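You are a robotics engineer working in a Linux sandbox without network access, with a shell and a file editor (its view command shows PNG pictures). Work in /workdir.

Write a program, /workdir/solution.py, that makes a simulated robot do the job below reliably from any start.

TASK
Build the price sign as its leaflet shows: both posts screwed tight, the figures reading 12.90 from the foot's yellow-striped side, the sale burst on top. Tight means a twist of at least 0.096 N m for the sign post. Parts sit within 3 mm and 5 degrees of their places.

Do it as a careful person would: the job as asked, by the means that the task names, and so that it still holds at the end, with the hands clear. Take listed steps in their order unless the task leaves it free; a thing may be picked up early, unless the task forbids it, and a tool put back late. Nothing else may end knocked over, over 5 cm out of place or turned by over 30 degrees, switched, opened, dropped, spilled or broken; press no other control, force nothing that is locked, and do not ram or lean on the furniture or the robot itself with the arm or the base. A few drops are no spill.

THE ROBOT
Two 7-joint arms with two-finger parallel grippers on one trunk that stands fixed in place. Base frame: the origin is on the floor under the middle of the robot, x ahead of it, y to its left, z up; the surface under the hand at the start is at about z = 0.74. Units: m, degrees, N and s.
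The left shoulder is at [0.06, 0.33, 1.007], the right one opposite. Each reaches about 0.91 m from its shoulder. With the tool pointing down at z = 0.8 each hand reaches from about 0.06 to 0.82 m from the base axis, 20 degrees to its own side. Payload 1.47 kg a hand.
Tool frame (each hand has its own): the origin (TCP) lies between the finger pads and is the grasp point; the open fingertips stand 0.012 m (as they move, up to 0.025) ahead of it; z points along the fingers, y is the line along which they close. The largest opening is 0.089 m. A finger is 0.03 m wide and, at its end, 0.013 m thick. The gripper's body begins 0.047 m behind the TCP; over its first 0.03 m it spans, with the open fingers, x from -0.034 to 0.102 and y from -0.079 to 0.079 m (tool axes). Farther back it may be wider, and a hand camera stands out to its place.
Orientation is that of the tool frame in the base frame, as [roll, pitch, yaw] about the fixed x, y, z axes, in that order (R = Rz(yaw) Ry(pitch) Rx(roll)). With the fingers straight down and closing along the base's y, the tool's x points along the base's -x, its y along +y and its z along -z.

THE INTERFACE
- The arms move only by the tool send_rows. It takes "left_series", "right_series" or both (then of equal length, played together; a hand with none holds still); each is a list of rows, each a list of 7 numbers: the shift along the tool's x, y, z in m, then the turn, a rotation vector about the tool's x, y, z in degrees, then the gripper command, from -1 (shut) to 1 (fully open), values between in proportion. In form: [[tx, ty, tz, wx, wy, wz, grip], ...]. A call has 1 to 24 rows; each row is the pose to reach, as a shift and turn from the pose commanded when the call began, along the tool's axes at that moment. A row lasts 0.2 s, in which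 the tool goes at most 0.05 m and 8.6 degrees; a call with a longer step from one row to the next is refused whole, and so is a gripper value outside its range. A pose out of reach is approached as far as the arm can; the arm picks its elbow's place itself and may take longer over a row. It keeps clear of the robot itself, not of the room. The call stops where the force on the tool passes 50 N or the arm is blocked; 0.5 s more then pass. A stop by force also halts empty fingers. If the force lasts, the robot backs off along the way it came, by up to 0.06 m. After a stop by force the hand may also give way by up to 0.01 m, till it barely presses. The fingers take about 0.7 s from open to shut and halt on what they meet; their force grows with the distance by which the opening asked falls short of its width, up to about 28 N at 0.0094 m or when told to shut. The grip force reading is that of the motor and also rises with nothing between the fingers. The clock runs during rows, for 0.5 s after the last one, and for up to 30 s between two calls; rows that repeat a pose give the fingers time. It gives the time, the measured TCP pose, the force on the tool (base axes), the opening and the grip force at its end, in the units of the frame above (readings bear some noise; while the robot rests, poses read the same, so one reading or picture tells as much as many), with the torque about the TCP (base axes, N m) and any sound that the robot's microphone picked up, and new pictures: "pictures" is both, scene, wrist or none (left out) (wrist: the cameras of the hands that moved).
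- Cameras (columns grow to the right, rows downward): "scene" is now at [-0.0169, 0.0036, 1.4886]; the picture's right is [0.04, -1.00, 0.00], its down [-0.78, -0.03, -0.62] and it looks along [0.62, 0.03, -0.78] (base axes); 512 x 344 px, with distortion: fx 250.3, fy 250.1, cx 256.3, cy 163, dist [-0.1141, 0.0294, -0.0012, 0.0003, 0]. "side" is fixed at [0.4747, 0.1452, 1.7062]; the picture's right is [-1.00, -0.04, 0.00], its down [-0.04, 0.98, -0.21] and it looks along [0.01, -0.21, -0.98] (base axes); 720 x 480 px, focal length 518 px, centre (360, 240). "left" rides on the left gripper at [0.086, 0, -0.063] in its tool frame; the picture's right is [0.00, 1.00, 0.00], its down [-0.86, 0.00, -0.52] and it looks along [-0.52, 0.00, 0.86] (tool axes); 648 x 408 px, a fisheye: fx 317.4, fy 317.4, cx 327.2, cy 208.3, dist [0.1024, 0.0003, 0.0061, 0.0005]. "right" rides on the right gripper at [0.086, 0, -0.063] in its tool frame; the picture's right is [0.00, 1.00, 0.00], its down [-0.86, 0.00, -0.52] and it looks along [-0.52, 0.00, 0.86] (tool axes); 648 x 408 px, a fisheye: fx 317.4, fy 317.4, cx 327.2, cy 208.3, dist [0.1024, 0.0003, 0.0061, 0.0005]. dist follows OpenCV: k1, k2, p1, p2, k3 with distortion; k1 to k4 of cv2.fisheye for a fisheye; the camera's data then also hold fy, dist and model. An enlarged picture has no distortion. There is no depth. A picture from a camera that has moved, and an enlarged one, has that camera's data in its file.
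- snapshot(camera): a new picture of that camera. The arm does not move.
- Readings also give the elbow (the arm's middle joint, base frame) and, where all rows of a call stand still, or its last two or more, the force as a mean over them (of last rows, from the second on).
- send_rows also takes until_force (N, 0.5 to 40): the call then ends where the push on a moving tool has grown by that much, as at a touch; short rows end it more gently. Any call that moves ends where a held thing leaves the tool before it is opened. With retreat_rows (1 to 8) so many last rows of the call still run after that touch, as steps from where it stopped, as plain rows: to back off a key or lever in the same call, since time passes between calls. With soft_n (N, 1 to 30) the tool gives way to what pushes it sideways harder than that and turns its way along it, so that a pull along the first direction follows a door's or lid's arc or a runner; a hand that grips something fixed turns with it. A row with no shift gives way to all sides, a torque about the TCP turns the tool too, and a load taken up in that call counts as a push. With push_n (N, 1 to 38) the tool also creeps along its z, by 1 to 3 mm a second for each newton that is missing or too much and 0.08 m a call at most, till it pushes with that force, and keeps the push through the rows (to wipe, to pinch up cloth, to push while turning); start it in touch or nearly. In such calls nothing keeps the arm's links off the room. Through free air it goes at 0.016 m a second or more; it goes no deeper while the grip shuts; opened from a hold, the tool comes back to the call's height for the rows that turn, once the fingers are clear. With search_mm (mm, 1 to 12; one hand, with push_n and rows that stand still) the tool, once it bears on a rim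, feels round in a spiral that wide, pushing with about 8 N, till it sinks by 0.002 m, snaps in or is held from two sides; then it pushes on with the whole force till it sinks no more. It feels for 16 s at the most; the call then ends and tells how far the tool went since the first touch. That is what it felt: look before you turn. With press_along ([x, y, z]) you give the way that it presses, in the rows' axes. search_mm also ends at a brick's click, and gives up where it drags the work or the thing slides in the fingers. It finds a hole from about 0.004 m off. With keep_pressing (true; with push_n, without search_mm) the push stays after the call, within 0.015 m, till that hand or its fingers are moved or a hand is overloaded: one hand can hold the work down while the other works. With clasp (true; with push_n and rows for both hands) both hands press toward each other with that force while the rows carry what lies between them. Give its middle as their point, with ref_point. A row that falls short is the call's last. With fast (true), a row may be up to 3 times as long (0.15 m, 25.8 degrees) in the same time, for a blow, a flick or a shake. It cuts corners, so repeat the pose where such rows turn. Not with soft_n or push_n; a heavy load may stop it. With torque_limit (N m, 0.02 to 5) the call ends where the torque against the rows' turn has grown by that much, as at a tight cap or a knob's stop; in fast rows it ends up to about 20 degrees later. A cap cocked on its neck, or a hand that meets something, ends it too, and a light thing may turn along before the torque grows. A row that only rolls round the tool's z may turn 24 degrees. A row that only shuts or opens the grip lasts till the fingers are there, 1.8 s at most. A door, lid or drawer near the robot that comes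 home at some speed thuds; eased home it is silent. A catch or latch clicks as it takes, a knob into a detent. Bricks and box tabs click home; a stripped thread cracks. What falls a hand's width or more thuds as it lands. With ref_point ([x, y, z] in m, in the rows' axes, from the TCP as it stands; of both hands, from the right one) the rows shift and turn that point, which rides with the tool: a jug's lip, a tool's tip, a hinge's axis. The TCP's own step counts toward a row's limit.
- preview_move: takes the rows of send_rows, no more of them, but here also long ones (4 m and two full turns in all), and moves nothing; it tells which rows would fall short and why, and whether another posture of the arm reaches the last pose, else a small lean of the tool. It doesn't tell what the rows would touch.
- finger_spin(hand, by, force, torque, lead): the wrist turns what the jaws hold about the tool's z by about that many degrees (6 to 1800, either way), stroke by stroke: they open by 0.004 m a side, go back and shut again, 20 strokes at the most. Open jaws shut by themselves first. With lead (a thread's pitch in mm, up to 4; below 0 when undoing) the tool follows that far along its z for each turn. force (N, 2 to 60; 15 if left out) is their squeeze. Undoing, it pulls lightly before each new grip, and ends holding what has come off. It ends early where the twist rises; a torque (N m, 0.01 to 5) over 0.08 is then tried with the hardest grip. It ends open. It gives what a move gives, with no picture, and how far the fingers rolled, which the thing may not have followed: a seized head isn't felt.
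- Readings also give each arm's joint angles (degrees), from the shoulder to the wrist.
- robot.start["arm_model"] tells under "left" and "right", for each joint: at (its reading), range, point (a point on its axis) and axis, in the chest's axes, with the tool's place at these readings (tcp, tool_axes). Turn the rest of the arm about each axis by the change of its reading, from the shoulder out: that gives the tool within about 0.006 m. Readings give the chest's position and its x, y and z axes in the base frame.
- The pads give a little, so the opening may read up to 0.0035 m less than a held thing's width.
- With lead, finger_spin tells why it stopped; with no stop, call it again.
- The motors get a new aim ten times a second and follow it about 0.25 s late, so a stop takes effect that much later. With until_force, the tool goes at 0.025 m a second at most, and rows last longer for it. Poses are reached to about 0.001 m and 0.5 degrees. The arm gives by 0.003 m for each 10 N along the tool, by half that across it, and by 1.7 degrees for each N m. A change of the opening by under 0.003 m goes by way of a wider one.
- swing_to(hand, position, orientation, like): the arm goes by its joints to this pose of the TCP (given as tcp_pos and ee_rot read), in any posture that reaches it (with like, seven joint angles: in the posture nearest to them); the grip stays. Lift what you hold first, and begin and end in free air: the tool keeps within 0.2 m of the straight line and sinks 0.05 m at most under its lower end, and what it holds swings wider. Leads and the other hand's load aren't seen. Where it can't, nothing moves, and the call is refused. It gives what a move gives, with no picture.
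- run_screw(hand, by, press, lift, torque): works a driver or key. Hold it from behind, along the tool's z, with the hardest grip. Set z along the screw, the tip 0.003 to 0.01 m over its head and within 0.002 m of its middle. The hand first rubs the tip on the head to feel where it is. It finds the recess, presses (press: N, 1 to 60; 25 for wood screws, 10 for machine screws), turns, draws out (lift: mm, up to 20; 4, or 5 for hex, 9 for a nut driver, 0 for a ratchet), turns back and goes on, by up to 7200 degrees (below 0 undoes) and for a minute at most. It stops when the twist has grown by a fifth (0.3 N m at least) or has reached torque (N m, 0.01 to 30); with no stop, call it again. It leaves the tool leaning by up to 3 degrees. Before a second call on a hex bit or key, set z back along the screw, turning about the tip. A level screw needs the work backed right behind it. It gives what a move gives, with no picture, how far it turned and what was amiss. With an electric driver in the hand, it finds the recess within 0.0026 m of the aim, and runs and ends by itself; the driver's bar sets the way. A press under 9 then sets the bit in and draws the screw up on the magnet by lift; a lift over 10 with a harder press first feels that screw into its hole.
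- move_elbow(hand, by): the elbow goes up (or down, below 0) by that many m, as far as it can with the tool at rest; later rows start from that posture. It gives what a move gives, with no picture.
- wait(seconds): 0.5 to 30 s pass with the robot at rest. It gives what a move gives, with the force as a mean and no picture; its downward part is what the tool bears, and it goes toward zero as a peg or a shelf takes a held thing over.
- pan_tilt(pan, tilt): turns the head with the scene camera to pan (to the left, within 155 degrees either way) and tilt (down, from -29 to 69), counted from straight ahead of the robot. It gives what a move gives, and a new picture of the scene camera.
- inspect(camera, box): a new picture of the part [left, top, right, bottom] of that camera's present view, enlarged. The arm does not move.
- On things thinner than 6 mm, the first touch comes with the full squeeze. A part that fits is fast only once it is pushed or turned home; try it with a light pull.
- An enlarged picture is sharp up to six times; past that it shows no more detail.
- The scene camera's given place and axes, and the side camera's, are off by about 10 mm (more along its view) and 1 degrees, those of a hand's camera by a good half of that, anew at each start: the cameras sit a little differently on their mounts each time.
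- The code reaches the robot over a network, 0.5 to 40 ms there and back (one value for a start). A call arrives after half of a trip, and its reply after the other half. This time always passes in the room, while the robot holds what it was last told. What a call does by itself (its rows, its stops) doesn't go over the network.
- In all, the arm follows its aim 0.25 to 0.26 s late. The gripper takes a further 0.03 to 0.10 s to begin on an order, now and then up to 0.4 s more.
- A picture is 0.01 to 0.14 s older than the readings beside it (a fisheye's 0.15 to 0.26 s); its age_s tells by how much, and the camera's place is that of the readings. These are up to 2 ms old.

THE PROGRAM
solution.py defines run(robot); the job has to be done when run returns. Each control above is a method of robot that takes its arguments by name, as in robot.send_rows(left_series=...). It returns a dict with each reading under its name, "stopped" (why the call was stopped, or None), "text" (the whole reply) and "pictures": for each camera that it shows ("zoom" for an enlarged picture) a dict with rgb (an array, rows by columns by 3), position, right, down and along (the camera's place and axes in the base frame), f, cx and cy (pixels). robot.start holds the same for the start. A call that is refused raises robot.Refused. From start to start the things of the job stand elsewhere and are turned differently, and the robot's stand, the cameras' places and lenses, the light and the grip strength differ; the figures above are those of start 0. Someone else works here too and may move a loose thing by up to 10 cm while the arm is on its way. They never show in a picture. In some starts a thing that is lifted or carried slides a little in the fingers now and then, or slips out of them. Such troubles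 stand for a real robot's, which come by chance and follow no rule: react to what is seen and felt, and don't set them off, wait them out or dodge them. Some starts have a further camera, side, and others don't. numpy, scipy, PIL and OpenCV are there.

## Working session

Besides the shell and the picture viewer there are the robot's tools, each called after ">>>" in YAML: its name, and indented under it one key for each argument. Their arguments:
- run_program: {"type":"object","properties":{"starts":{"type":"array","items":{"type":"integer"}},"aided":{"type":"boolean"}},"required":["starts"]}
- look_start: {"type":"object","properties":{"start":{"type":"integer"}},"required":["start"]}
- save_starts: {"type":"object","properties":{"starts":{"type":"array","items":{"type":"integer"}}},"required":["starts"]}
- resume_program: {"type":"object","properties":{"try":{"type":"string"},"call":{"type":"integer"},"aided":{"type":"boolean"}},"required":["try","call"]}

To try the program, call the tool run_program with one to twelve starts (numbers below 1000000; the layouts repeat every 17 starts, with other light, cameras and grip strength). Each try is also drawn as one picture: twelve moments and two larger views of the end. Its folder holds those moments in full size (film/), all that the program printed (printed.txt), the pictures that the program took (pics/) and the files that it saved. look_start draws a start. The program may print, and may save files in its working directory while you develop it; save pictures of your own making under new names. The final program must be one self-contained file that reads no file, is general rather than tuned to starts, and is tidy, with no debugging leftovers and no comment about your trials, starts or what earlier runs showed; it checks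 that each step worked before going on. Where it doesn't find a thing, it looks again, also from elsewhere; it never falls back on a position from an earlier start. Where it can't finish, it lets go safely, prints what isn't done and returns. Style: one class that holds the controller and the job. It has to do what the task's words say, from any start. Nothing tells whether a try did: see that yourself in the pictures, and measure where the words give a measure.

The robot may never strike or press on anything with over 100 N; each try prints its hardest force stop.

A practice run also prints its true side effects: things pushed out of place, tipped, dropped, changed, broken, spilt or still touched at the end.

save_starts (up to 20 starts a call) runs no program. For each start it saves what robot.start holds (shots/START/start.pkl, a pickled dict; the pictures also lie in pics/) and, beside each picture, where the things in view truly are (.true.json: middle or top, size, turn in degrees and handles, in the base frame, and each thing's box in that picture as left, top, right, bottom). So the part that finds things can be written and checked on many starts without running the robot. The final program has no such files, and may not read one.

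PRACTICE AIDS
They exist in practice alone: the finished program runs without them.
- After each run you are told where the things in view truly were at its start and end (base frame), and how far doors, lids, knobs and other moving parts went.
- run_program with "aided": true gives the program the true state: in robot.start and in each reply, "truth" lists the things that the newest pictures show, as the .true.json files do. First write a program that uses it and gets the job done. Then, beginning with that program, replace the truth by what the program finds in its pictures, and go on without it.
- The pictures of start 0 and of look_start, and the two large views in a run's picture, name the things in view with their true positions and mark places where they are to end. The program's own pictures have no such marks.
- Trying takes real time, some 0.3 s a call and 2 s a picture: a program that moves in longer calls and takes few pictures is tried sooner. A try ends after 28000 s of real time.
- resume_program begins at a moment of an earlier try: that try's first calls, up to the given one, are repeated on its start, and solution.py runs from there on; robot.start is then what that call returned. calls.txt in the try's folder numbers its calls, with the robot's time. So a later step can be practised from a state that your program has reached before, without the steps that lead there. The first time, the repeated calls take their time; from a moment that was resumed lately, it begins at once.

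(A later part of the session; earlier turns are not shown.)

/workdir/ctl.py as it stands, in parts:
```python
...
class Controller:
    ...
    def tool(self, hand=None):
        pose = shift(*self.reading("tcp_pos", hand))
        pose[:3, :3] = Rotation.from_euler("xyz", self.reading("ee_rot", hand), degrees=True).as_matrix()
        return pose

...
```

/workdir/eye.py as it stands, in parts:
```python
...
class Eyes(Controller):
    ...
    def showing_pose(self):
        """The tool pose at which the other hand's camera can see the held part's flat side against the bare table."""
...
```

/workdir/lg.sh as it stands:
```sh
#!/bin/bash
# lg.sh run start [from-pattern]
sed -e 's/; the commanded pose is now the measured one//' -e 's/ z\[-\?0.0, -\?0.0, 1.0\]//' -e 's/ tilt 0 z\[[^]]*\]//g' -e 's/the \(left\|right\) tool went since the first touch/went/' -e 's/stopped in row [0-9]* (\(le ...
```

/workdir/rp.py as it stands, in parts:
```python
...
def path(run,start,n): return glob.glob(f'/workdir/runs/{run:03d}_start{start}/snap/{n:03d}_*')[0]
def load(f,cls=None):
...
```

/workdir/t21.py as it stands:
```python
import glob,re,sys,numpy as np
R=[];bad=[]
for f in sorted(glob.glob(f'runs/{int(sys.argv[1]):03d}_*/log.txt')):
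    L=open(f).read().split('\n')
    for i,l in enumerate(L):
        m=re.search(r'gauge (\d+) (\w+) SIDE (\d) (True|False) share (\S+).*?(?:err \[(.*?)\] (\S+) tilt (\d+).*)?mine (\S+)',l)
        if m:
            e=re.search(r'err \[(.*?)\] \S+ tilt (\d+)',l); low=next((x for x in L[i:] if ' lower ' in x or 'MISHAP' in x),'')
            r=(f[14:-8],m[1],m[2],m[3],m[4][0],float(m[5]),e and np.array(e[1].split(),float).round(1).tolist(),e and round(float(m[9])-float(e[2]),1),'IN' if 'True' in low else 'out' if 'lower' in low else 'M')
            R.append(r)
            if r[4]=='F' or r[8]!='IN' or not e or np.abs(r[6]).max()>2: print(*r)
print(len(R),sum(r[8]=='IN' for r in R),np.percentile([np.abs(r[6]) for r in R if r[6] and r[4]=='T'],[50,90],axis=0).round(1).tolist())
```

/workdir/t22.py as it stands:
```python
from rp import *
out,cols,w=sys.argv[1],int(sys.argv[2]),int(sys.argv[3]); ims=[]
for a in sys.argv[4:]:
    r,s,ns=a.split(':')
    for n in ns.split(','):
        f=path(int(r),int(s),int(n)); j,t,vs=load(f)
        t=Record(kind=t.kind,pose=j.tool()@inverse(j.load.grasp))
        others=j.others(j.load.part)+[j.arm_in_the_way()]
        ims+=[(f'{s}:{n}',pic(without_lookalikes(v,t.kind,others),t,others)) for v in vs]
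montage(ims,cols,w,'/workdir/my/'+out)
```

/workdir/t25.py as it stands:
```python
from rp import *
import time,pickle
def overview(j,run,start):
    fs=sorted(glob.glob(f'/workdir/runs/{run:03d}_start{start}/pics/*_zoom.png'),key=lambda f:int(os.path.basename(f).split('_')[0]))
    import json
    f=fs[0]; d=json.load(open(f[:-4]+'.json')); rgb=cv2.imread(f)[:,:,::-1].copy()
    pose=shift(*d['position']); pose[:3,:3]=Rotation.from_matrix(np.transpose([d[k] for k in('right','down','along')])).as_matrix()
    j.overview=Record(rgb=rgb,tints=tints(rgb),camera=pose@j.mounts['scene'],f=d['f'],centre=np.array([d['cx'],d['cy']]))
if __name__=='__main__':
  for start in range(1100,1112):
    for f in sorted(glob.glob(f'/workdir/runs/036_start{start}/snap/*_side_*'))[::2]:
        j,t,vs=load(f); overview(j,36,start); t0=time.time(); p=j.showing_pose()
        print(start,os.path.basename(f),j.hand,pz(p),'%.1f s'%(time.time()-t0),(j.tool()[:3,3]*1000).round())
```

>>> run_program:
  starts: [1112,1113,1114,1115,1116,1117,1118,1119,1120,1121,1122,1123]
  aided: true

```text
start 1112: the program ran to its end; ended at 1094 s after 681 calls; force stops 0; side effects: none; picture: runs/037_start1112/film.png
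truly, at the start (base frame, m): sign foot middle [0.676, 0.051, 0.754], turned -60.0 degrees; figure rail middle [0.551, -0.017, 0.759], turned -57.0 degrees; figure one tile middle [0.483, -0.078, 0.776], turned -45.0 degrees; figure two tile middle [0.625, -0.22, 0.776], turned -45.0 degrees; figure nine tile middle [0.436, -0.03, 0.776], turned -45.0 degrees; figure zero tile middle [0.53, -0.125, 0.776], turned -45.0 degrees; sale burst middle [0.784, -0.099, 0.812], turned -45.0 degrees; sign post middle [0.472, 0.139, 0.789], turned -45.0 degrees; sign post middle [0.528, 0.196, 0.789], turned -45.0 degrees; figure seven tile middle [0.578, -0.172, 0.776], turned -45.0 degrees; figure five tile middle [0.388, 0.017, 0.776], turned -45.0 degrees
truly, at the end (base frame, m): sign foot middle [0.646, 0.098, 0.754], turned -59.0 degrees; figure rail middle [0.646, 0.099, 0.847], turned -59.0 degrees; figure one tile middle [0.605, 0.165, 0.87], turned -58.0 degrees; figure two tile middle [0.628, 0.127, 0.87], turned -59.0 degrees; figure nine tile middle [0.663, 0.07, 0.87], turned -59.0 degrees; figure zero tile middle [0.686, 0.031, 0.87], turned -59.0 degrees; sale burst middle [0.645, 0.098, 0.907], turned -59.0 degrees; sign post middle [0.677, 0.047, 0.799], turned -109.0 degrees; sign post middle [0.616, 0.15, 0.799], turned -170.0 degrees
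truly, parts that move: pink tray left inner wall turns from 90 (shut) to 0 (open) degrees: 0 at the start, 0 to 0 on the way, 0 at the end; pink tray left wall top turns from 90 (shut) to 0 (open) degrees: 0 at the start, 0 to 0 on the way, 0 at the end; pink tray left front ear turns from 90 (shut) to 0 (open) degrees: 0 at the start, 0 to 0 on the way, 0 at the end; pink tray left outer wall turns from 90 (shut) to 0 (open) degrees: 0 at the start, 0 to 0 on the way, 0 at the end; pink tray left back ear turns from 90 (shut) to 0 (open) degrees: 0 at the start, 0 to 0 on the way, 0 at the end
The sign is built.

start 1113: the program ran to its end; ended at 1380 s after 822 calls; force stops 0; side effects: none; picture: runs/037_start1113/film.png
truly, at the start (base frame, m): sign foot middle [0.654, 0.106, 0.754], turned -41.0 degrees; figure rail middle [0.767, -0.195, 0.759], turned -134.0 degrees; figure one tile middle [0.518, -0.042, 0.776], turned -45.0 degrees; figure two tile middle [0.661, -0.184, 0.776], turned -45.0 degrees; figure nine tile middle [0.471, 0.005, 0.776], turned -45.0 degrees; figure zero tile middle [0.566, -0.09, 0.776], turned -45.0 degrees; sale burst middle [0.82, -0.064, 0.812], turned -45.0 degrees; sign post middle [0.507, 0.175, 0.789], turned -45.0 degrees; sign post middle [0.564, 0.231, 0.789], turned -45.0 degrees; figure seven tile middle [0.613, -0.137, 0.776], turned -45.0 degrees; figure five tile middle [0.424, 0.052, 0.776], turned -45.0 degrees
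truly, at the end (base frame, m): sign foot middle [0.654, 0.106, 0.754], turned -41.0 degrees; figure rail middle [0.653, 0.106, 0.847], turned 139.0 degrees; figure one tile middle [0.594, 0.157, 0.87], turned -41.0 degrees; figure two tile middle [0.627, 0.128, 0.87], turned -41.0 degrees; figure nine tile middle [0.677, 0.082, 0.87], turned -41.0 degrees; figure zero tile middle [0.712, 0.054, 0.87], turned -41.0 degrees; sale burst middle [0.654, 0.107, 0.907], turned -41.0 degrees; sign post middle [0.699, 0.067, 0.799], turned -68.0 degrees; sign post middle [0.608, 0.145, 0.799], turned -94.0 degrees
truly, parts that move: pink tray left inner wall turns from 90 (shut) to 0 (open) degrees: 0 at the start, 0 to 0 on the way, 0 at the end; pink tray left wall top turns from 90 (shut) to 0 (open) degrees: 0 at the start, 0 to 0 on the way, 0 at the end; pink tray left front ear turns from 90 (shut) to 0 (open) degrees: 0 at the start, 0 to 0 on the way, 0 at the end; pink tray left outer wall turns from 90 (shut) to 0 (open) degrees: 0 at the start, 0 to 0 on the way, 0 at the end; pink tray left back ear turns from 90 (shut) to 0 (open) degrees: 0 at the start, 0 to 0 on the way, 0 at the end; pink tray front wall turns from 90 (shut) to 0 (open) degrees: 0 at the start, 0 to 0 on the way, 0 at the end
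The sign is built.

start 1114: the program ran to its end; ended at 997 s after 593 calls; force stops 0; side effects: none; picture: runs/037_start1114/film.png
truly, at the start (base frame, m): sign foot middle [0.52, 0.064, 0.754], turned 54.0 degrees; figure rail middle [0.708, -0.154, 0.759], turned -41.0 degrees; figure one tile middle [0.483, -0.078, 0.776], turned -45.0 degrees; figure two tile middle [0.625, -0.22, 0.776], turned -45.0 degrees; figure nine tile middle [0.436, -0.03, 0.776], turned -45.0 degrees; figure zero tile middle [0.53, -0.125, 0.776], turned -45.0 degrees; sale burst middle [0.784, -0.099, 0.812], turned -45.0 degrees; sign post middle [0.472, 0.139, 0.789], turned -45.0 degrees; sign post middle [0.528, 0.196, 0.789], turned -45.0 degrees; figure seven tile middle [0.578, -0.172, 0.776], turned -45.0 degrees; figure five tile middle [0.388, 0.017, 0.776], turned -45.0 degrees; price sign leaflet middle [0.753, 0.186, 0.873], turned -52.0 degrees
truly, at the end (base frame, m): sign foot middle [0.52, 0.064, 0.754], turned 54.0 degrees; figure rail middle [0.52, 0.063, 0.847], turned 53.0 degrees; figure one tile middle [0.474, 0.001, 0.87], turned 53.0 degrees; figure two tile middle [0.5, 0.036, 0.87], turned 53.0 degrees; figure nine tile middle [0.54, 0.09, 0.87], turned 53.0 degrees; figure zero tile middle [0.568, 0.125, 0.87], turned 53.0 degrees; sale burst middle [0.521, 0.062, 0.907], turned 53.0 degrees; sign post middle [0.556, 0.112, 0.799], turned -4.0 degrees; sign post middle [0.485, 0.015, 0.799], turned 149.0 degrees
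truly, parts that move: pink tray left inner wall turns from 90 (shut) to 0 (open) degrees: 0 at the start, 0 to 0 on the way, 0 at the end; pink tray left wall top turns from 90 (shut) to 0 (open) degrees: 0 at the start, 0 to 0 on the way, 0 at the end; pink tray left front ear turns from 90 (shut) to 0 (open) degrees: 0 at the start, 0 to 0 on the way, 0 at the end; pink tray left outer wall turns from 90 (shut) to 0 (open) degrees: 0 at the start, 0 to 0 on the way, 0 at the end; pink tray left back ear turns from 90 (shut) to 0 (open) degrees: 0 at the start, 0 to 0 on the way, 0 at the end
The sign is built.

start 1115: the program ran to its end; ended at 1103 s after 636 calls; force stops 0; side effects: none; picture: runs/037_start1115/film.png
truly, at the start (base frame, m): sign foot middle [0.646, 0.058, 0.754], turned -39.0 degrees; figure rail middle [0.615, -0.12, 0.759], turned -65.0 degrees; figure one tile middle [0.448, -0.113, 0.776], turned -45.0 degrees; figure two tile middle [0.59, -0.255, 0.776], turned -45.0 degrees; figure nine tile middle [0.4, -0.066, 0.776], turned -45.0 degrees; figure zero tile middle [0.495, -0.16, 0.776], turned -45.0 degrees; sale burst middle [0.749, -0.135, 0.812], turned -45.0 degrees; sign post middle [0.436, 0.104, 0.789], turned -45.0 degrees; sign post middle [0.493, 0.161, 0.789], turned -45.0 degrees; figure seven tile middle [0.542, -0.208, 0.776], turned -45.0 degrees; figure five tile middle [0.353, -0.018, 0.776], turned -45.0 degrees; price sign leaflet middle [0.778, 0.17, 0.873], turned -45.0 degrees
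truly, at the end (base frame, m): sign foot middle [0.614, 0.057, 0.754], turned -26.0 degrees; figure rail middle [0.614, 0.057, 0.847], turned -26.0 degrees; figure one tile middle [0.544, 0.091, 0.87], turned -26.0 degrees; figure two tile middle [0.583, 0.07, 0.87], turned -26.0 degrees; figure nine tile middle [0.644, 0.041, 0.87], turned -26.0 degrees; figure zero tile middle [0.684, 0.022, 0.87], turned -26.0 degrees; sale burst middle [0.614, 0.058, 0.907], turned -26.0 degrees; sign post middle [0.668, 0.03, 0.799], turned -80.0 degrees; sign post middle [0.56, 0.083, 0.799], turned -76.0 degrees; figure seven tile middle [0.542, -0.208, 0.776], turned -45.0 degrees
truly, parts that move: pink tray left inner wall turns from 90 (shut) to 0 (open) degrees: 0 at the start, 0 to 0 on the way, 0 at the end; pink tray left wall top turns from 90 (shut) to 0 (open) degrees: 0 at the start, 0 to 0 on the way, 0 at the end; pink tray left front ear turns from 90 (shut) to 0 (open) degrees: 0 at the start, 0 to 0 on the way, 0 at the end; pink tray left outer wall turns from 90 (shut) to 0 (open) degrees: 0 at the start, 0 to 0 on the way, 0 at the end; pink tray left back ear turns from 90 (shut) to 0 (open) degrees: 0 at the start, 0 to 0 on the way, 0 at the end
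The sign is built.

start 1116: the program ran to its end; ended at 1293 s after 784 calls; force stops 0; side effects: none; picture: runs/037_start1116/film.png
truly, at the start (base frame, m): sign foot middle [0.689, 0.127, 0.754], turned 142.0 degrees; figure rail middle [0.645, 0.013, 0.759], turned 125.0 degrees; figure one tile middle [0.518, -0.042, 0.776], turned -45.0 degrees; figure two tile middle [0.661, -0.184, 0.776], turned -45.0 degrees; figure nine tile middle [0.471, 0.005, 0.776], turned -45.0 degrees; figure zero tile middle [0.566, -0.09, 0.776], turned -45.0 degrees; sale burst middle [0.82, -0.064, 0.812], turned -45.0 degrees; sign post middle [0.507, 0.175, 0.789], turned -45.0 degrees; sign post middle [0.564, 0.231, 0.789], turned -45.0 degrees; figure five tile middle [0.424, 0.052, 0.776], turned -45.0 degrees; figure seven tile middle [0.613, -0.137, 0.776], turned -45.0 degrees; price sign leaflet middle [0.818, 0.273, 0.873], turned -42.0 degrees
truly, at the end (base frame, m): sign foot middle [0.641, 0.106, 0.754], turned 111.0 degrees; figure rail middle [0.64, 0.105, 0.847], turned -69.0 degrees; figure one tile middle [0.668, 0.033, 0.87], turned 111.0 degrees; figure two tile middle [0.652, 0.074, 0.87], turned 111.0 degrees; figure nine tile middle [0.629, 0.137, 0.87], turned 111.0 degrees; figure zero tile middle [0.613, 0.179, 0.87], turned 111.0 degrees; sale burst middle [0.641, 0.106, 0.907], turned -70.0 degrees; sign post middle [0.62, 0.162, 0.799], turned -141.0 degrees; sign post middle [0.662, 0.05, 0.799], turned -153.0 degrees
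truly, parts that move: pink tray left inner wall turns from 90 (shut) to 0 (open) degrees: 0 at the start, 0 to 0 on the way, 0 at the end; pink tray left wall top turns from 90 (shut) to 0 (open) degrees: 0 at the start, 0 to 0 on the way, 0 at the end; pink tray left front ear turns from 90 (shut) to 0 (open) degrees: 0 at the start, 0 to 0 on the way, 0 at the end; pink tray left outer wall turns from 90 (shut) to 0 (open) degrees: 0 at the start, 0 to 0 on the way, 0 at the end; pink tray left back ear turns from 90 (shut) to 0 (open) degrees: 0 at the start, 0 to 0 on the way, 0 at the end
The sign is built.

start 1117: the program ran to its end; ended at 1114 s after 629 calls; force stops 0; side effects: none; picture: runs/037_start1117/film.png
truly, at the start (base frame, m): sign foot middle [0.628, 0.076, 0.754], turned 165.0 degrees; figure rail middle [0.76, -0.141, 0.759], turned -73.0 degrees; figure one tile middle [0.518, -0.042, 0.776], turned -45.0 degrees; figure two tile middle [0.661, -0.184, 0.776], turned -45.0 degrees; figure nine tile middle [0.471, 0.005, 0.776], turned -45.0 degrees; figure zero tile middle [0.566, -0.09, 0.776], turned -45.0 degrees; sale burst middle [0.82, -0.064, 0.812], turned -45.0 degrees; sign post middle [0.507, 0.175, 0.789], turned -45.0 degrees; sign post middle [0.564, 0.231, 0.789], turned -45.0 degrees; figure seven tile middle [0.613, -0.137, 0.776], turned -45.0 degrees; figure five tile middle [0.424, 0.052, 0.776], turned -45.0 degrees
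truly, at the end (base frame, m): sign foot middle [0.627, 0.076, 0.754], turned 165.0 degrees; figure rail middle [0.626, 0.076, 0.847], turned 165.0 degrees; figure one tile middle [0.702, 0.056, 0.87], turned 165.0 degrees; figure two tile middle [0.659, 0.068, 0.87], turned 165.0 degrees; figure nine tile middle [0.594, 0.085, 0.87], turned 165.0 degrees; figure zero tile middle [0.551, 0.096, 0.87], turned 165.0 degrees; sale burst middle [0.627, 0.077, 0.907], turned -14.0 degrees; sign post middle [0.569, 0.092, 0.799], turned 113.0 degrees; sign post middle [0.685, 0.06, 0.799], turned 113.0 degrees
truly, parts that move: pink tray left inner wall turns from 90 (shut) to 0 (open) degrees: 0 at the start, 0 to 0 on the way, 0 at the end; pink tray left wall top turns from 90 (shut) to 0 (open) degrees: 0 at the start, 0 to 0 on the way, 0 at the end; pink tray left front ear turns from 90 (shut) to 0 (open) degrees: 0 at the start, 0 to 0 on the way, 0 at the end; pink tray left outer wall turns from 90 (shut) to 0 (open) degrees: 0 at the start, 0 to 0 on the way, 0 at the end; pink tray left back ear turns from 90 (shut) to 0 (open) degrees: 0 at the start, 0 to 0 on the way, 0 at the end; pink tray front wall turns from 90 (shut) to 0 (open) degrees: 0 at the start, 0 to 0 on the way, 0 at the end
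The sign is built.

start 1118: the program ran to its end; ended at 1079 s after 688 calls; force stops 0; side effects: none; picture: runs/037_start1118/film.png
truly, at the start (base frame, m): sign foot middle [0.575, 0.06, 0.754], turned -50.0 degrees; figure rail middle [0.586, -0.132, 0.759], turned 144.0 degrees; figure one tile middle [0.412, -0.078, 0.776], turned -45.0 degrees; figure two tile middle [0.554, -0.22, 0.776], turned -45.0 degrees; figure nine tile middle [0.365, -0.03, 0.776], turned -45.0 degrees; figure zero tile middle [0.46, -0.125, 0.776], turned -45.0 degrees; sale burst middle [0.714, -0.099, 0.812], turned -45.0 degrees; sign post middle [0.401, 0.139, 0.789], turned -45.0 degrees; sign post middle [0.457, 0.196, 0.789], turned -45.0 degrees; figure seven tile middle [0.507, -0.172, 0.776], turned -45.0 degrees; figure five tile middle [0.318, 0.017, 0.776], turned -45.0 degrees; price sign leaflet middle [0.709, 0.204, 0.873], turned -36.0 degrees
truly, at the end (base frame, m): sign foot middle [0.574, 0.06, 0.754], turned -50.0 degrees; figure rail middle [0.574, 0.06, 0.847], turned -49.0 degrees; figure one tile middle [0.523, 0.119, 0.87], turned -49.0 degrees; figure two tile middle [0.551, 0.086, 0.87], turned -48.0 degrees; figure nine tile middle [0.596, 0.034, 0.87], turned -49.0 degrees; figure zero tile middle [0.625, 0.001, 0.87], turned -50.0 degrees; sale burst middle [0.573, 0.06, 0.907], turned -49.0 degrees; sign post middle [0.613, 0.014, 0.799], turned 121.0 degrees; sign post middle [0.536, 0.106, 0.799], turned 46.0 degrees; figure seven tile middle [0.507, -0.172, 0.776], turned -45.0 degrees
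truly, parts that move: pink tray left inner wall turns from 90 (shut) to 0 (open) degrees: 0 at the start, 0 to 0 on the way, 0 at the end; pink tray left wall top turns from 90 (shut) to 0 (open) degrees: 0 at the start, 0 to 0 on the way, 0 at the end; pink tray left front ear turns from 90 (shut) to 0 (open) degrees: 0 at the start, 0 to 0 on the way, 0 at the end; pink tray left outer wall turns from 90 (shut) to 0 (open) degrees: 0 at the start, 0 to 0 on the way, 0 at the end; pink tray left back ear turns from 90 (shut) to 0 (open) degrees: 0 at the start, 0 to 0 on the way, 0 at the end
The sign is built.

start 1119: the program ran to its end; ended at 1057 s after 592 calls; force stops 0; side effects: none; picture: runs/037_start1119/film.png
truly, at the start (base frame, m): sign foot middle [0.662, 0.082, 0.754], turned -18.0 degrees; figure rail middle [0.644, -0.07, 0.759], turned 138.0 degrees; figure one tile middle [0.518, -0.042, 0.776], turned -45.0 degrees; figure two tile middle [0.661, -0.184, 0.776], turned -45.0 degrees; figure nine tile middle [0.471, 0.005, 0.776], turned -45.0 degrees; figure zero tile middle [0.566, -0.09, 0.776], turned -45.0 degrees; sale burst middle [0.82, -0.064, 0.812], turned -45.0 degrees; sign post middle [0.507, 0.175, 0.789], turned -45.0 degrees; sign post middle [0.564, 0.231, 0.789], turned -45.0 degrees; figure seven tile middle [0.613, -0.137, 0.776], turned -45.0 degrees; figure five tile middle [0.424, 0.052, 0.776], turned -45.0 degrees; pink tray left inner wall middle [0.871, -0.281, 0.741], turned to 0.0 degrees (shut 90.0, open 0.0); pink tray left front ear middle [0.848, -0.375, 0.741], turned to 0.0 degrees (shut 90.0, open 0.0); pink tray left wall top middle [0.889, -0.299, 0.741], turned to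 0.0 degrees (shut 90.0, open 0.0)
truly, at the end (base frame, m): sign foot middle [0.625, 0.08, 0.754], turned -11.0 degrees; figure rail middle [0.626, 0.08, 0.847], turned 169.0 degrees; figure one tile middle [0.549, 0.094, 0.87], turned -10.0 degrees; figure two tile middle [0.593, 0.086, 0.87], turned -11.0 degrees; figure nine tile middle [0.659, 0.074, 0.87], turned -10.0 degrees; figure zero tile middle [0.703, 0.066, 0.87], turned -11.0 degrees; sale burst middle [0.626, 0.082, 0.907], turned -10.0 degrees; sign post middle [0.684, 0.069, 0.799], turned 120.0 degrees; sign post middle [0.566, 0.091, 0.799], turned 148.0 degrees
truly, parts that move: pink tray left inner wall turns from 90 (shut) to 0 (open) degrees: 0 at the start, 0 to 0 on the way, 0 at the end; pink tray left front ear turns from 90 (shut) to 0 (open) degrees: 0 at the start, 0 to 0 on the way, 0 at the end; pink tray left wall top turns from 90 (shut) to 0 (open) degrees: 0 at the start, 0 to 0 on the way, 0 at the end; pink tray left outer wall turns from 90 (shut) to 0 (open) degrees: 0 at the start, 0 to 0 on the way, 0 at the end; pink tray left back ear turns from 90 (shut) to 0 (open) degrees: 0 at the start, 0 to 0 on the way, 0 at the end
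The sign is built.

start 1120: the program ran to its end; ended at 1323 s after 806 calls; force stops 0; side effects: none; picture: runs/037_start1120/film.png
truly, at the start (base frame, m): sign foot middle [0.616, 0.147, 0.754], turned 77.0 degrees; figure rail middle [0.697, -0.101, 0.759], turned 123.0 degrees; figure one tile middle [0.483, -0.007, 0.776], turned -45.0 degrees; figure two tile middle [0.625, -0.149, 0.776], turned -45.0 degrees; figure nine tile middle [0.436, 0.04, 0.776], turned -45.0 degrees; figure zero tile middle [0.53, -0.054, 0.776], turned -45.0 degrees; sale burst middle [0.784, -0.029, 0.812], turned -45.0 degrees; sign post middle [0.472, 0.21, 0.789], turned -45.0 degrees; sign post middle [0.528, 0.267, 0.789], turned -45.0 degrees; figure seven tile middle [0.578, -0.102, 0.776], turned -45.0 degrees; figure five tile middle [0.388, 0.088, 0.776], turned -45.0 degrees
truly, at the end (base frame, m): sign foot middle [0.613, 0.147, 0.754], turned 75.0 degrees; figure rail middle [0.613, 0.147, 0.847], turned 75.0 degrees; figure one tile middle [0.594, 0.072, 0.87], turned 75.0 degrees; figure two tile middle [0.605, 0.114, 0.87], turned 75.0 degrees; figure nine tile middle [0.622, 0.179, 0.87], turned 75.0 degrees; figure zero tile middle [0.633, 0.223, 0.87], turned 76.0 degrees; sale burst middle [0.613, 0.147, 0.907], turned 76.0 degrees; sign post middle [0.629, 0.205, 0.799], turned 21.0 degrees; sign post middle [0.598, 0.089, 0.799], turned 173.0 degrees; figure five tile middle [0.388, 0.088, 0.776], turned -45.0 degrees
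truly, parts that move: pink tray left inner wall turns from 90 (shut) to 0 (open) degrees: 0 at the start, 0 to 0 on the way, 0 at the end; pink tray left wall top turns from 90 (shut) to 0 (open) degrees: 0 at the start, 0 to 0 on the way, 0 at the end; pink tray left front ear turns from 90 (shut) to 0 (open) degrees: 0 at the start, 0 to 0 on the way, 0 at the end; pink tray left outer wall turns from 90 (shut) to 0 (open) degrees: 0 at the start, 0 to 0 on the way, 0 at the end; pink tray left back ear turns from 90 (shut) to 0 (open) degrees: 0 at the start, 0 to 0 on the way, 0 at the end; pink tray front wall turns from 90 (shut) to 0 (open) degrees: 0 at the start, 0 to 0 on the way, 0 at the end
The sign is built.

start 1121: the program ran to its end; ended at 1219 s after 702 calls; force stops 0; side effects: none; picture: runs/037_start1121/film.png
truly, at the start (base frame, m): sign foot middle [0.712, 0.024, 0.754], turned -35.0 degrees; figure rail middle [0.632, -0.061, 0.759], turned -53.0 degrees; figure one tile middle [0.518, -0.113, 0.776], turned -45.0 degrees; figure two tile middle [0.66, -0.255, 0.776], turned -45.0 degrees; figure nine tile middle [0.471, -0.066, 0.776], turned -45.0 degrees; figure zero tile middle [0.566, -0.16, 0.776], turned -45.0 degrees; sale burst middle [0.82, -0.135, 0.812], turned -45.0 degrees; sign post middle [0.507, 0.104, 0.789], turned -45.0 degrees; sign post middle [0.564, 0.161, 0.789], turned -45.0 degrees; figure five tile middle [0.424, -0.018, 0.776], turned -45.0 degrees; figure seven tile middle [0.613, -0.208, 0.776], turned -45.0 degrees
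truly, at the end (base frame, m): sign foot middle [0.616, -0.011, 0.754], turned -2.0 degrees; figure rail middle [0.616, -0.011, 0.847], turned 178.0 degrees; figure one tile middle [0.538, -0.009, 0.87], turned -1.0 degrees; figure two tile middle [0.582, -0.01, 0.87], turned -1.0 degrees; figure nine tile middle [0.649, -0.012, 0.87], turned -2.0 degrees; figure zero tile middle [0.694, -0.013, 0.87], turned -2.0 degrees; sale burst middle [0.615, -0.01, 0.907], turned -2.0 degrees; sign post middle [0.676, -0.013, 0.799], turned -28.0 degrees; sign post middle [0.556, -0.009, 0.799], turned 97.0 degrees
truly, parts that move: pink tray left inner wall turns from 90 (shut) to 0 (open) degrees: 0 at the start, 0 to 0 on the way, 0 at the end; pink tray left wall top turns from 90 (shut) to 0 (open) degrees: 0 at the start, 0 to 0 on the way, 0 at the end; pink tray left outer wall turns from 90 (shut) to 0 (open) degrees: 0 at the start, 0 to 0 on the way, 0 at the end; pink tray left back ear turns from 90 (shut) to 0 (open) degrees: 0 at the start, 0 to 0 on the way, 0 at the end; pink tray left front ear turns from 90 (shut) to 0 (open) degrees: 0 at the start, 0 to 0 on the way, 0 at the end
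The sign is built.

start 1122: the program ran to its end; ended at 999 s after 600 calls; force stops 0; side effects: none; picture: runs/037_start1122/film.png
truly, at the start (base frame, m): sign foot middle [0.521, 0.07, 0.754], turned 167.0 degrees; figure rail middle [0.541, -0.136, 0.759], turned -46.0 degrees; figure one tile middle [0.412, -0.078, 0.776], turned -45.0 degrees; figure two tile middle [0.554, -0.22, 0.776], turned -45.0 degrees; figure nine tile middle [0.365, -0.03, 0.776], turned -45.0 degrees; figure zero tile middle [0.46, -0.125, 0.776], turned -45.0 degrees; sale burst middle [0.714, -0.099, 0.812], turned -45.0 degrees; sign post middle [0.401, 0.139, 0.789], turned -45.0 degrees; sign post middle [0.457, 0.196, 0.789], turned -45.0 degrees; figure five tile middle [0.318, 0.017, 0.776], turned -45.0 degrees; figure seven tile middle [0.507, -0.172, 0.776], turned -45.0 degrees; price sign leaflet middle [0.727, 0.207, 0.873], turned -47.0 degrees
truly, at the end (base frame, m): sign foot middle [0.521, 0.07, 0.754], turned 168.0 degrees; figure rail middle [0.521, 0.07, 0.847], turned -12.0 degrees; figure one tile middle [0.597, 0.055, 0.87], turned 168.0 degrees; figure two tile middle [0.554, 0.064, 0.87], turned 169.0 degrees; figure nine tile middle [0.488, 0.078, 0.87], turned 168.0 degrees; figure zero tile middle [0.444, 0.087, 0.87], turned 168.0 degrees; sale burst middle [0.52, 0.069, 0.907], turned -12.0 degrees; sign post middle [0.462, 0.083, 0.799], turned 116.0 degrees; sign post middle [0.579, 0.057, 0.799], turned 115.0 degrees; figure seven tile middle [0.507, -0.173, 0.776], turned -45.0 degrees
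truly, parts that move: pink tray left inner wall turns from 90 (shut) to 0 (open) degrees: 0 at the start, 0 to 0 on the way, 0 at the end; pink tray left wall top turns from 90 (shut) to 0 (open) degrees: 0 at the start, 0 to 0 on the way, 0 at the end; pink tray left front ear turns from 90 (shut) to 0 (open) degrees: 0 at the start, 0 to 0 on the way, 0 at the end; pink tray left outer wall turns from 90 (shut) to 0 (open) degrees: 0 at the start, 0 to 0 on the way, 0 at the end; pink tray left back ear turns from 90 (shut) to 0 (open) degrees: 0 at the start, 0 to 0 on the way, 0 at the end
The sign is built.

start 1123: the program ran to its end; ended at 1225 s after 703 calls; force stops 0; side effects: none; picture: runs/037_start1123/film.png
truly, at the start (base frame, m): sign foot middle [0.718, 0.163, 0.754], turned -55.0 degrees; figure rail middle [0.605, 0.07, 0.759], turned 151.0 degrees; figure one tile middle [0.554, -0.007, 0.776], turned -45.0 degrees; figure two tile middle [0.696, -0.149, 0.776], turned -45.0 degrees; figure nine tile middle [0.506, 0.04, 0.776], turned -45.0 degrees; figure zero tile middle [0.601, -0.054, 0.776], turned -45.0 degrees; sale burst middle [0.855, -0.029, 0.812], turned -45.0 degrees; sign post middle [0.542, 0.21, 0.789], turned -45.0 degrees; sign post middle [0.599, 0.267, 0.789], turned -45.0 degrees; figure five tile middle [0.459, 0.088, 0.776], turned -45.0 degrees; figure seven tile middle [0.648, -0.102, 0.776], turned -45.0 degrees
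truly, at the end (base frame, m): sign foot middle [0.652, 0.112, 0.754], turned -7.0 degrees; figure rail middle [0.653, 0.112, 0.847], turned 173.0 degrees; figure one tile middle [0.575, 0.122, 0.87], turned -6.0 degrees; figure two tile middle [0.619, 0.115, 0.87], turned -7.0 degrees; figure nine tile middle [0.686, 0.108, 0.87], turned -7.0 degrees; figure zero tile middle [0.73, 0.102, 0.87], turned -7.0 degrees; sale burst middle [0.653, 0.111, 0.907], turned -7.0 degrees; sign post middle [0.712, 0.104, 0.799], turned -6.0 degrees; sign post middle [0.593, 0.119, 0.799], turned -56.0 degrees
truly, parts that move: pink tray left inner wall turns from 90 (shut) to 0 (open) degrees: 0 at the start, 0 to 0 on the way, 0 at the end; pink tray left wall top turns from 90 (shut) to 0 (open) degrees: 0 at the start, 0 to 0 on the way, 0 at the end; pink tray left front ear turns from 90 (shut) to 0 (open) degrees: 0 at the start, 0 to 0 on the way, 0 at the end; pink tray left outer wall turns from 90 (shut) to 0 (open) degrees: 0 at the start, 0 to 0 on the way, 0 at the end; pink tray left back ear turns from 90 (shut) to 0 (open) degrees: 0 at the start, 0 to 0 on the way, 0 at the end
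The sign is built.
```

```bash
cd /workdir && python t21.py 37; grep -h "MISHAP\|EXC\|UNREACHED\|REFUSED\|STRAIGHT" runs/037*/log.txt | cut -d' ' -f4- | cut -c1-70 | sort | uniq -c | sort -rn | head -20; grep -c MISHAP runs/037*/log.txt; cat drops.py; cat build.py
```

```text
1115 32 tile2 2 T 0.85 [-0.1, -0.4, 2.9] 0.5 IN
1116 61 burst 2 T 0.24 [0.2, 0.3, 19.8] -0.5 out
1120 55 tile0 2 T 0.77 [0.6, 0.0, 2.4] 0.2 IN
46 45 [[0.3, 0.2, 1.0], [0.8, 0.5, 1.8]]
      3 MISHAP the tile slipped out of the fingers
      3 MISHAP the post slipped out of the fingers
      3   ! REFUSED swing_to it found no way there; nothing moved
      2 MISHAP the right hand did not get there
      2 MISHAP the post is not in its place
      1 MISHAP the tile is not in its place
      1 MISHAP the rail slipped out of the fingers
      1 MISHAP the burst slipped out of the fingers
      1   UNREACHED right [554.2  63.4 930.5] yaw 167.7 z[-0.0, 0.0, -1.0] [  
      1   UNREACHED right [553.   63.4 930.5] yaw 167.6 z[-0.0, 0.0, -1.0] [  
      1   STRAIGHTENED [-0.5 -0.4 -0. ] [-4.  0.  0.] [-1.5 -0.4 -0.1]
      1   STRAIGHTENED [ 1.  -0.4  3.2] [ 0.2 -6.  -0.7] [ 1.5 -1.4 -0.5]
runs/037_start1112/log.txt:1
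runs/037_start1113/log.txt:3
runs/037_start1114/log.txt:0
runs/037_start1115/log.txt:0
runs/037_start1116/log.txt:2
runs/037_start1117/log.txt:0
runs/037_start1118/log.txt:1
runs/037_start1119/log.txt:0
runs/037_start1120/log.txt:3
runs/037_start1121/log.txt:1
runs/037_start1122/log.txt:2
runs/037_start1123/log.txt:0
"""practice harness: the whole job, with some parts let fall on the way so that fetching them is exercised"""
from devjob import *
class Drops(Dev):
    def lay_out(s):
        super().lay_out(); n=int(os.getcwd().split('start')[-1]); s.rng=np.random.default_rng(n)
        s.todrop=[s.steps[3+s.rng.integers(4)],[s.burst,s.rail,s.burst,s.posts[1]][n%4]]
    def put(s,part,move):
        if move.final and any(p is part for p in s.todrop):
            s.todrop=[p for p in s.todrop if p is not part]; rng=s.rng
            a=s.tool(); b=shift(z=part.kind.depth+HOVER+.02)@move.goal@s.load.grasp
            for _ in range(20):
                g=shift(*((a-b)[:3,3]*(1,1,0)*rng.uniform(0,0.7)**1.5))@shift(*rng.normal(0,.012,2))@b@turn(z=rng.uniform(-25,25))
                if np.isfinite(s.strain(s.hand,g[None],0,margin=.01,load=s.load))[0]: break
            s.travel(g); s.log('DROP',nm(part),pz(part.pose))
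            s.opening[s.hand]=s.load.width+0.004
            ld,s.load=s.load,None; s.rows([s.tool()@shift(*rng.normal(0,.004,3))@turn(*rng.normal(0,2.5,3))]); s.opening[s.hand]=0; s.rows([s.tool()]*3); s.load=ld; ld.width=1; s.rows([s.tool()])
        return super().put(part,move)
"""Joins the parts into one file."""
import re,sys
def rd(f): return open('/workdir/'+f).read()
def body(f):
    s=rd(f); return s[s.index('\n',s.index('\nclass ')+1)+1:].rstrip('\n')
see=rd('see.py'); see=see[see.index('# Pictures.'):]
out=rd('geo.py').rstrip('\n')+'\n\n\n'+see.rstrip('\n')+'\n\n\nclass SignBuilder:\n    """Drives the two arms, finds and measures the things, and builds the sign."""\n\n'
out+='\n\n'.join(body(f) for f in('ctl.py','eye.py','job.py'))+'\n\n\ndef run(robot):\n    SignBuilder(robot).run()\n'
out=re.sub(r'\n *self\.log\(.*','',out)
open(sys.argv[1] if len(sys.argv)>1 else '/workdir/solution.py','w').write(out)
print(len(out.split('\n')),'lines',len(out),'chars')
```

```bash
cd /workdir && for s in 1112 1113 1116 1118 1120 1121 1122; do echo "== $s"; ./lg.sh 37 $s 150 | grep -v "route (" | grep -B4 "MISHAP" | grep -v "^--" | cut -c1-150; done; python t22.py a.png 4 400 37:1116:61
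```

```text
== 1112
172 c140 [37] exam 7 foot l True 2 share 0.98 [646. 98.5 740. ] yaw -59.3 | err [-0.4 0.2 0.5] -0.3
180 c146 [38] exam 8 post l True 2 share 0.81 [528.4 196.1 748. ] yaw -135.2 | err [-0.3 0.2 0.5] 0.0
180 c146 [38] TAKE post left cost -0.0 final firm lean 0
198 c157 [38] ! swing_to ['stopped (left hand): the held thing left the tool']
200 c157 [38] MISHAP the post slipped out of the fingers
== 1113
408 c208 [42] TAKE rail right cost 8.0 rest [680. -80. 740.] yaw 134.9 firm lean 12
414 c212 [42] conf 13 rail None share 0.93 moved 1.1 0.0 | err [-1.3 -0.6 0.5] 0.1
423 c219 [43] ! REFUSED swing_to it found no way there; nothing moved
434 c224 [44] gauge 14 rail True share 0.91 [-1.4 -0. -7.2] [-0. 2.6 0. ] | err [ 0.4 -0.3 -0.4] -0.2 tilt 1 z[0.774, 0.817]
440 c228 [44] MISHAP the rail slipped out of the fingers
817 c484 [80] touch 42.2 above aim
817 c485 [80] ! send_rows ['went: [-0.0028, -0.0006, -0.0097]', ': it sank and bears again, or is held from two sides']
822 c485 [80] lower tile9 True off [-1.6 -2. 7.5]
837 c495 [81] exam 46 tile9 l True 2 share 0.74 [679.1 82.7 845.2] yaw -41.8 z[0.1, 0.01, 0.99] | err [ 0.1 -0.5 0. ] -0.8 tilt 6 z[0.843, 0.903]
837 c495 [81] MISHAP the tile is not in its place
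1067 c638 [95] exam 65 burst l True 2 share 0.97 [818.1 -65.8 748. ] yaw -45.0 z[0.0, -0.04, 1.0] | err [-0. 0.1 0.4] -0.0 tilt 2 z[0.748, 0.877]
1067 c638 [95] TAKE burst left cost 4.5 final firm lean 40
1067 c638 [95] SLID burst 22 mm -3 deg
1082 c648 [95] ! send_rows [': the held thing left the tool']
1084 c648 [95] MISHAP the burst slipped out of the fingers
== 1116
372 c219 [50] PLACED post
381 c225 [51] exam 14 post l True 2 share 0.75 [507.3 174.8 748. ] yaw -135.1 | err [-0.1 0.4 0.5] 0.0
381 c225 [51] TAKE post left cost 0.0 final firm lean 0
401 c238 [52] ! swing_to ['stopped (left hand): the held thing left the tool']
404 c238 [52] MISHAP the post slipped out of the fingers
632 c370 [67] exam 25 tile1 l True 2 share 0.93 [518.7 -41.9 748. ] yaw -45.1 | err [ 0.4 0.5 -0. ] -0.1
632 c370 [67] TAKE tile1 left cost 0.1 final firm lean 0
632 c370 [67] SLID tile1 29 mm -11 deg
645 c381 [67] ! send_rows [': the held thing left the tool']
647 c381 [67] MISHAP the tile slipped out of the fingers
== 1118
254 c159 [34] PLACED post
260 c165 [35] exam 9 post l True 2 share 0.70 [401.3 139.6 748. ] yaw -135.0 | err [-0.6 -0.2 0.5] 0.0
260 c165 [35] TAKE post left cost -0.0 final firm lean 0
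278 c176 [36] ! swing_to ['stopped (left hand): the held thing left the tool']
280 c176 [36] MISHAP the post slipped out of the fingers
== 1120
185 c149 [34] touch 37.0 above aim
185 c150 [34] ! send_rows ['went: [-0.0046, -0.0003, -0.0004]']
203 c150 [34] lower post True off [-2.1 4.5 3.8]
298 c171 [37] exam 8 post l True 3 share 0.72 [598.2 89.1 757. ] yaw 76.6 | err [ 0.1 -0.2 -0.5] 0.0
298 c171 [37] MISHAP the post is not in its place
523 c278 [45] exam 19 tile1 l True 2 share 0.93 [483. -6.6 748. ] yaw -45.0 | err [-0.3 0.2 -0. ] -0.0
523 c278 [46] TAKE tile1 left cost 0.0 final firm lean 0
523 c278 [46] SLID tile1 25 mm -5 deg
536 c289 [46] ! send_rows [': the held thing left the tool']
538 c289 [46] MISHAP the tile slipped out of the fingers
692 c409 [64] exam 32 tile2 r True 2 share 0.89 [ 625.5 -149. 748. ] yaw -45.0 | err [0.3 0.4 0. ] -0.0
692 c409 [64] TAKE tile2 right cost 0.2 final firm lean 12
692 c409 [64] SLID tile2 14 mm 2 deg
711 c423 [64] ! swing_to ['heard: thud', 'stopped (right hand): the held thing left the tool']
714 c423 [64] MISHAP the tile slipped out of the fingers
== 1121
436 c257 [53] touch 35.5 above aim
436 c258 [53] ! send_rows ['went: [0.0005, -0.0048, -0.0007]']
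453 c258 [53] lower post True off [3.9 2.2 3.1]
546 c279 [55] exam 16 post r True 3 share 0.73 [675.8 -12.8 757. ] yaw -0.4 | err [-0.2 0.2 -0.5] 0.0
546 c279 [55] MISHAP the post is not in its place
== 1122
501 c289 [44] TAKE tile2 right cost 0.0 final firm lean 0
501 c289 [44] SLID tile2 13 mm 18 deg
523 c302 [44] touch 18.8 above aim
524 c303 [44] UNREACHED right [553. 63.4 930.5] yaw 167.6 z[-0.0, 0.0, -1.0] [ 47.7 34.4 -14. 69.6 8.1 77.7 -133.4] [ 52.5 35.2 -20. 76. 12. 70.8 -135
524 c303 [44] MISHAP the right hand did not get there
536 c311 [45] exam 23 foot r True 2 share 0.97 [521. 70.6 740. ] yaw 167.7 | err [ 0.1 -0.6 0.5] -0.3
544 c314 [45] touch 18.7 above aim
546 c315 [45] UNREACHED right [554.2 63.4 930.5] yaw 167.7 z[-0.0, 0.0, -1.0] [ 48.1 34.1 -14.6 70.3 8.3 76.9 -133.7] [ 52.4 35.4 -20. 75.7 12.1 71. -
546 c315 [45] MISHAP the right hand did not get there
```

View /workdir/my/a.png

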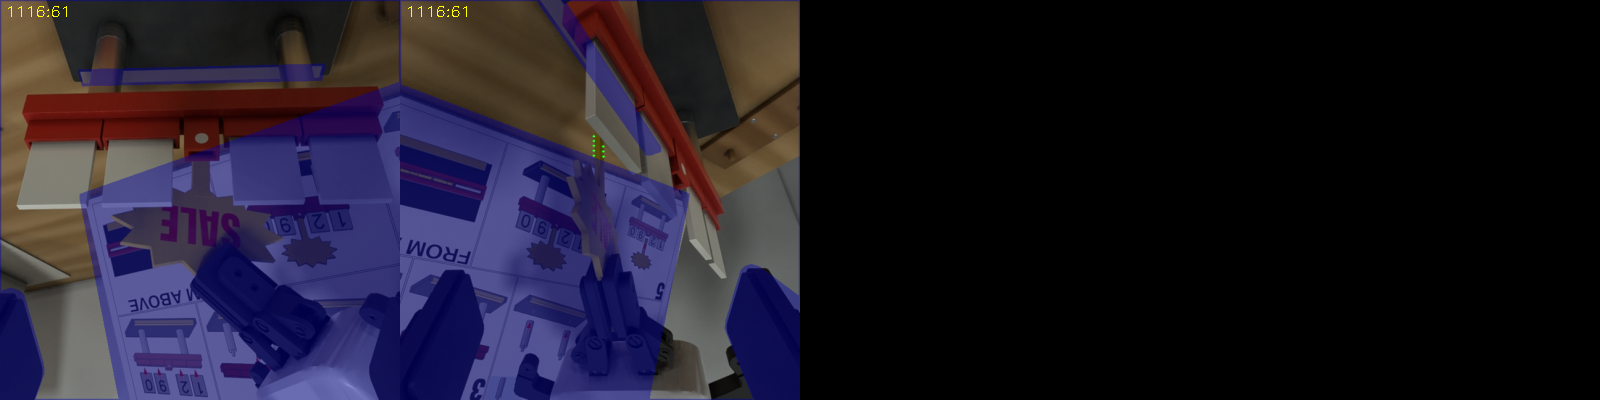

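```bash
cd /workdir && ./lg.sh 37 1116 170 | awk '/TAKE burst/{f=1} f' | head -50; echo; ./lg.sh 37 1122 170 | awk '/TAKE tile2/{f=1} f' | head -40; cat > t26.py <<'EOF'
from t25 import *
j,t,vs=load(path(37,1116,61)); overview(j,37,1116); print(pz(j.showing_pose()),pz(j.tool()),j.hand)
EOF
python t26.py
```

```text
1038 c642 [97] TAKE burst left cost 2.9 final firm lean 50
1038 c642 [97] SLID burst 22 mm 1 deg
1045 c645 [97] route (0, 1, 0, 22)
1059 c655 [98] route (0, 1, 0.04, 28)
1059 c656 [98] conf 58 foot None share 0.95 moved 1.0 0.1 | err [ 0.1 -0.3 0.5] -0.4
1059 c657 [98] conf 59 rail None share 0.90 moved 1.0 0.1 | err [ 1. -0.7 -0.5] -0.5
1059 c658 [98] gauge 60 burst True share 0.86 [ -0.1 -0. -11.4] [-0. 0. 0.] | err [0.8 0.3 9.1] -0.4 tilt 1 z[0.874, 1.005] <<<<<
1071 c665 [99] route (0.04, 1, 0.12, 17)
1074 c667 [99] route (0, 1, 0, 21)
1089 c672 [100] route (0.12, 1, 0.21, 19)
1095 c675 [100] route (0, 1, 0, 21)
1095 c675 [102] gauge 61 burst SIDE 2 True share 0.24 [-1.2 -0. -1.1] [-0. 0.6 -0. ] | err [ 0.2 0.3 19.8] -0.5 tilt 1 z[0.788, 0.92] <<<<< mine 0.5
1105 c679 [102] route (0.04, 1, 0.12, 22)
1105 c680 [102] conf 62 foot None share 0.94 moved 0.1 0.1 | err [ 0. -0.2 0.5] -0.3
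1105 c681 [102] conf 63 rail None share 0.93 moved 0.9 0.1 | err [ 0.9 -0.6 -0.5] -0.4
1105 c682 [103] gauge 64 burst True share 0.86 [ -0. -0. -11.1] [-0. 0. 0.] | err [0. 0. 8.8] -0.5 tilt 1 z[0.877, 1.007] <<<<<
1108 c684 [103] touch 4.9 above aim
1108 c684 [103] lower burst False off [-0.5 0. 32.9]
1117 c689 [104] route (0.04, 1, 0.04, 16)
1123 c691 [104] route (0, 1, 0, 21)
1134 c696 [104] route (0.12, 1, 0.04, 16)
1137 c699 [104] route (0, 1, 0, 21)
1137 c699 [107] gauge 65 burst SIDE 2 True share 0.95 [ -3.1 -0. -21.2] [-0. 1.6 -0. ] | err [-0.2 0.4 -0.3] -0.5 tilt 1 z[0.797, 0.929] mine 1.3
1148 c703 [107] route (0.04, 1, 0.12, 21)
1148 c704 [107] conf 66 foot None share 0.93 moved 0.3 0.1 | err [-0.1 -0. 0.5] -0.4
1148 c705 [107] conf 67 rail None share 0.65 moved 1.1 0.0 | err [ 0.3 -0.3 -0.5] -0.4
1148 c706 [108] gauge 68 burst True share 0.92 [ 0. -0. 0.3] [-0. -0. -0.] | err [ 0.2 -0.4 0. ] -0.5
1158 c711 [108] touch 28.8 above aim
1159 c712 [108] touch 28.8 above aim
1159 c712 [108] lower burst True off [-0.8 0.1 3.8]
1169 c718 [108] route (0, 1, 0.04, 25)
1174 c722 [108] route (0, 1, 0, 36)
1174 c723 [109] exam 69 burst l True 2 share 0.95 [640.3 105.6 842. ] yaw -69.4 z[-0.0, -0.02, 1.0] | err [ 0.2 0.4 -0.5] 0.6 tilt 1 z[0.842, 0.971]
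1174 c723 [109] PLACED burst
1184 c726 [109] route (0, 1, 0.12, 34)
1195 c731 [109] route (0.12, 1, 0.04, 34)
1195 c732 [110] exam 70 foot l True 2 share 0.97 [640.7 105.8 740. ] yaw 110.5 | err [-0.1 0.3 0.5] -0.5
1206 c735 [110] route (0, 1, 0.12, 21)
1213 c739 [110] route (0.12, 1, 0, 43)
1213 c740 [110] exam 71 rail l True 2 share 0.90 [640.8 105.2 827. ] yaw 110.4 | err [-0.1 -0.8 -0.5] -0.6
1213 c740 [110] PLACED rail
1218 c742 [110] route (0, 1, 0, 24)
1228 c747 [111] route (0.04, 1, 0.04, 18)
1228 c748 [111] exam 72 tile1 l True 2 share 0.75 [667.3 32.2 842. ] yaw 110.4 z[0.0, 0.01, 1.0] | err [-0.5 0.7 0. ] -0.6
1228 c748 [111] PLACED tile1
1236 c752 [112] route (0.04, 1, 0.04, 25)
1240 c755 [112] route (0, 1, 0, 22)
1240 c756 [113] exam 73 tile2 l True 2 share 0.74 [652.2 73.3 842. ] yaw 110.4 | err [-0.7 0.2 -0. ] -0.6
1240 c756 [113] PLACED tile2
1249 c760 [113] route (0.04, 1, 0.04, 31)

501 c289 [44] TAKE tile2 right cost 0.0 final firm lean 0
501 c289 [44] SLID tile2 13 mm 18 deg
506 c292 [44] route (0, 1, 0, 19)
523 c302 [44] touch 18.8 above aim
524 c303 [44] route (0, 1, 0.04, 20)
524 c303 [44] UNREACHED right [553. 63.4 930.5] yaw 167.6 z[-0.0, 0.0, -1.0] [ 47.7 34.4 -14. 69.6 8.1 77.7 -133.4] [ 52.5 35.2 -20. 76. 12. 70.8 -135.7]
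524 c303 [44] MISHAP the right hand did not get there
528 c306 [44] route (0, 1, 0, 22)
536 c310 [45] route (0, 1, 0.04, 21)
536 c311 [45] exam 23 foot r True 2 share 0.97 [521. 70.6 740. ] yaw 167.7 | err [ 0.1 -0.6 0.5] -0.3
544 c314 [45] touch 18.7 above aim
546 c315 [45] route (0, 1, 0.04, 18)
546 c315 [45] UNREACHED right [554.2 63.4 930.5] yaw 167.7 z[-0.0, 0.0, -1.0] [ 48.1 34.1 -14.6 70.3 8.3 76.9 -133.7] [ 52.4 35.4 -20. 75.7 12.1 71. -135.8]
546 c315 [45] MISHAP the right hand did not get there
549 c318 [45] route (0, 1, 0, 22)
557 c322 [46] route (0, 1, 0.04, 20)
557 c323 [46] exam 24 foot r True 2 share 0.97 [521. 71. 740.] yaw 167.7 | err [ 0.2 -1. 0.5] -0.3
560 c325 [46] route (0, 1, 0, 20)
560 c326 [46] gauge 25 tile2 False share 0.29 [0. 0. 0.] [0. 0. 0.] | err [ 5.9 0.5 12.8] -0.1 tilt 18 z[0.775, 0.84] <<<<<
562 c327 [46] touch 7.2 above aim
562 c327 [46] lower tile2 False off [-0.6 -0.1 25.2]
568 c330 [47] route (0, 1, 0, 20)
575 c332 [47] route (0, 1, 0, 21)
577 c335 [47] route (0, 1, 0, 20)
583 c338 [47] route (0, 1, 0, 21)
583 c338 [49] gauge 26 tile2 SIDE 2 True share 0.85 [-14.6 0. -10.7] [ 0. 18.6 0. ] | err [-0.3 0.2 1.1] -0.2 tilt 18 z[0.793, 0.858] mine 18.6
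595 c342 [50] route (0.04, 1, 0.21, 39)
595 c343 [50] conf 27 foot None share 0.98 moved 0.2 0.0 | err [ 0.3 -0.8 0.5] -0.4
595 c344 [50] conf 28 rail None share 0.96 moved 0.2 0.2 | err [-0.1 0.3 -0.5] 0.5
595 c345 [50] gauge 29 tile2 True share 0.57 [ 0. 0. -1.] [ 0. -0. 0.] | err [-0.1 -0.4 -0.4] 0.0 tilt 1 z[0.885, 0.942]
601 c348 [50] touch 25.2 above aim
601 c348 [50] lower tile2 True off [-0. 0. 0.2]
608 c353 [50] route (0, 1, 0, 23)
615 c357 [50] route (0, 1, 0, 63)
615 c358 [51] exam 30 tile2 r True 2 share 0.71 [554.1 63.5 842. ] yaw 167.5 z[-0.0, -0.01, 1.0] | err [ 0. -0.3 -0. ] -0.5
615 c358 [51] PLACED tile2
619 c360 [52] route (0, 1, 0, 67)
623 c363 [52] route (0, 1, 0, 55)
623 c364 [53] exam 31 tile9 r True 2 share 0.97 [364.9 -30.4 748. ] yaw -44.9 z[0.0, -0.01, 1.0] | err [ 0.2 -0.1 -0. ] 0.1
623 c364 [53] TAKE tile9 right cost 0.0 final firm lean 0
[687.8 142.8 924.7] yaw -84.5 z[0.77, -0.0, -0.64] [687.1 144.3 923.6] yaw -84.6 z[0.77, -0.0, -0.64] left
```

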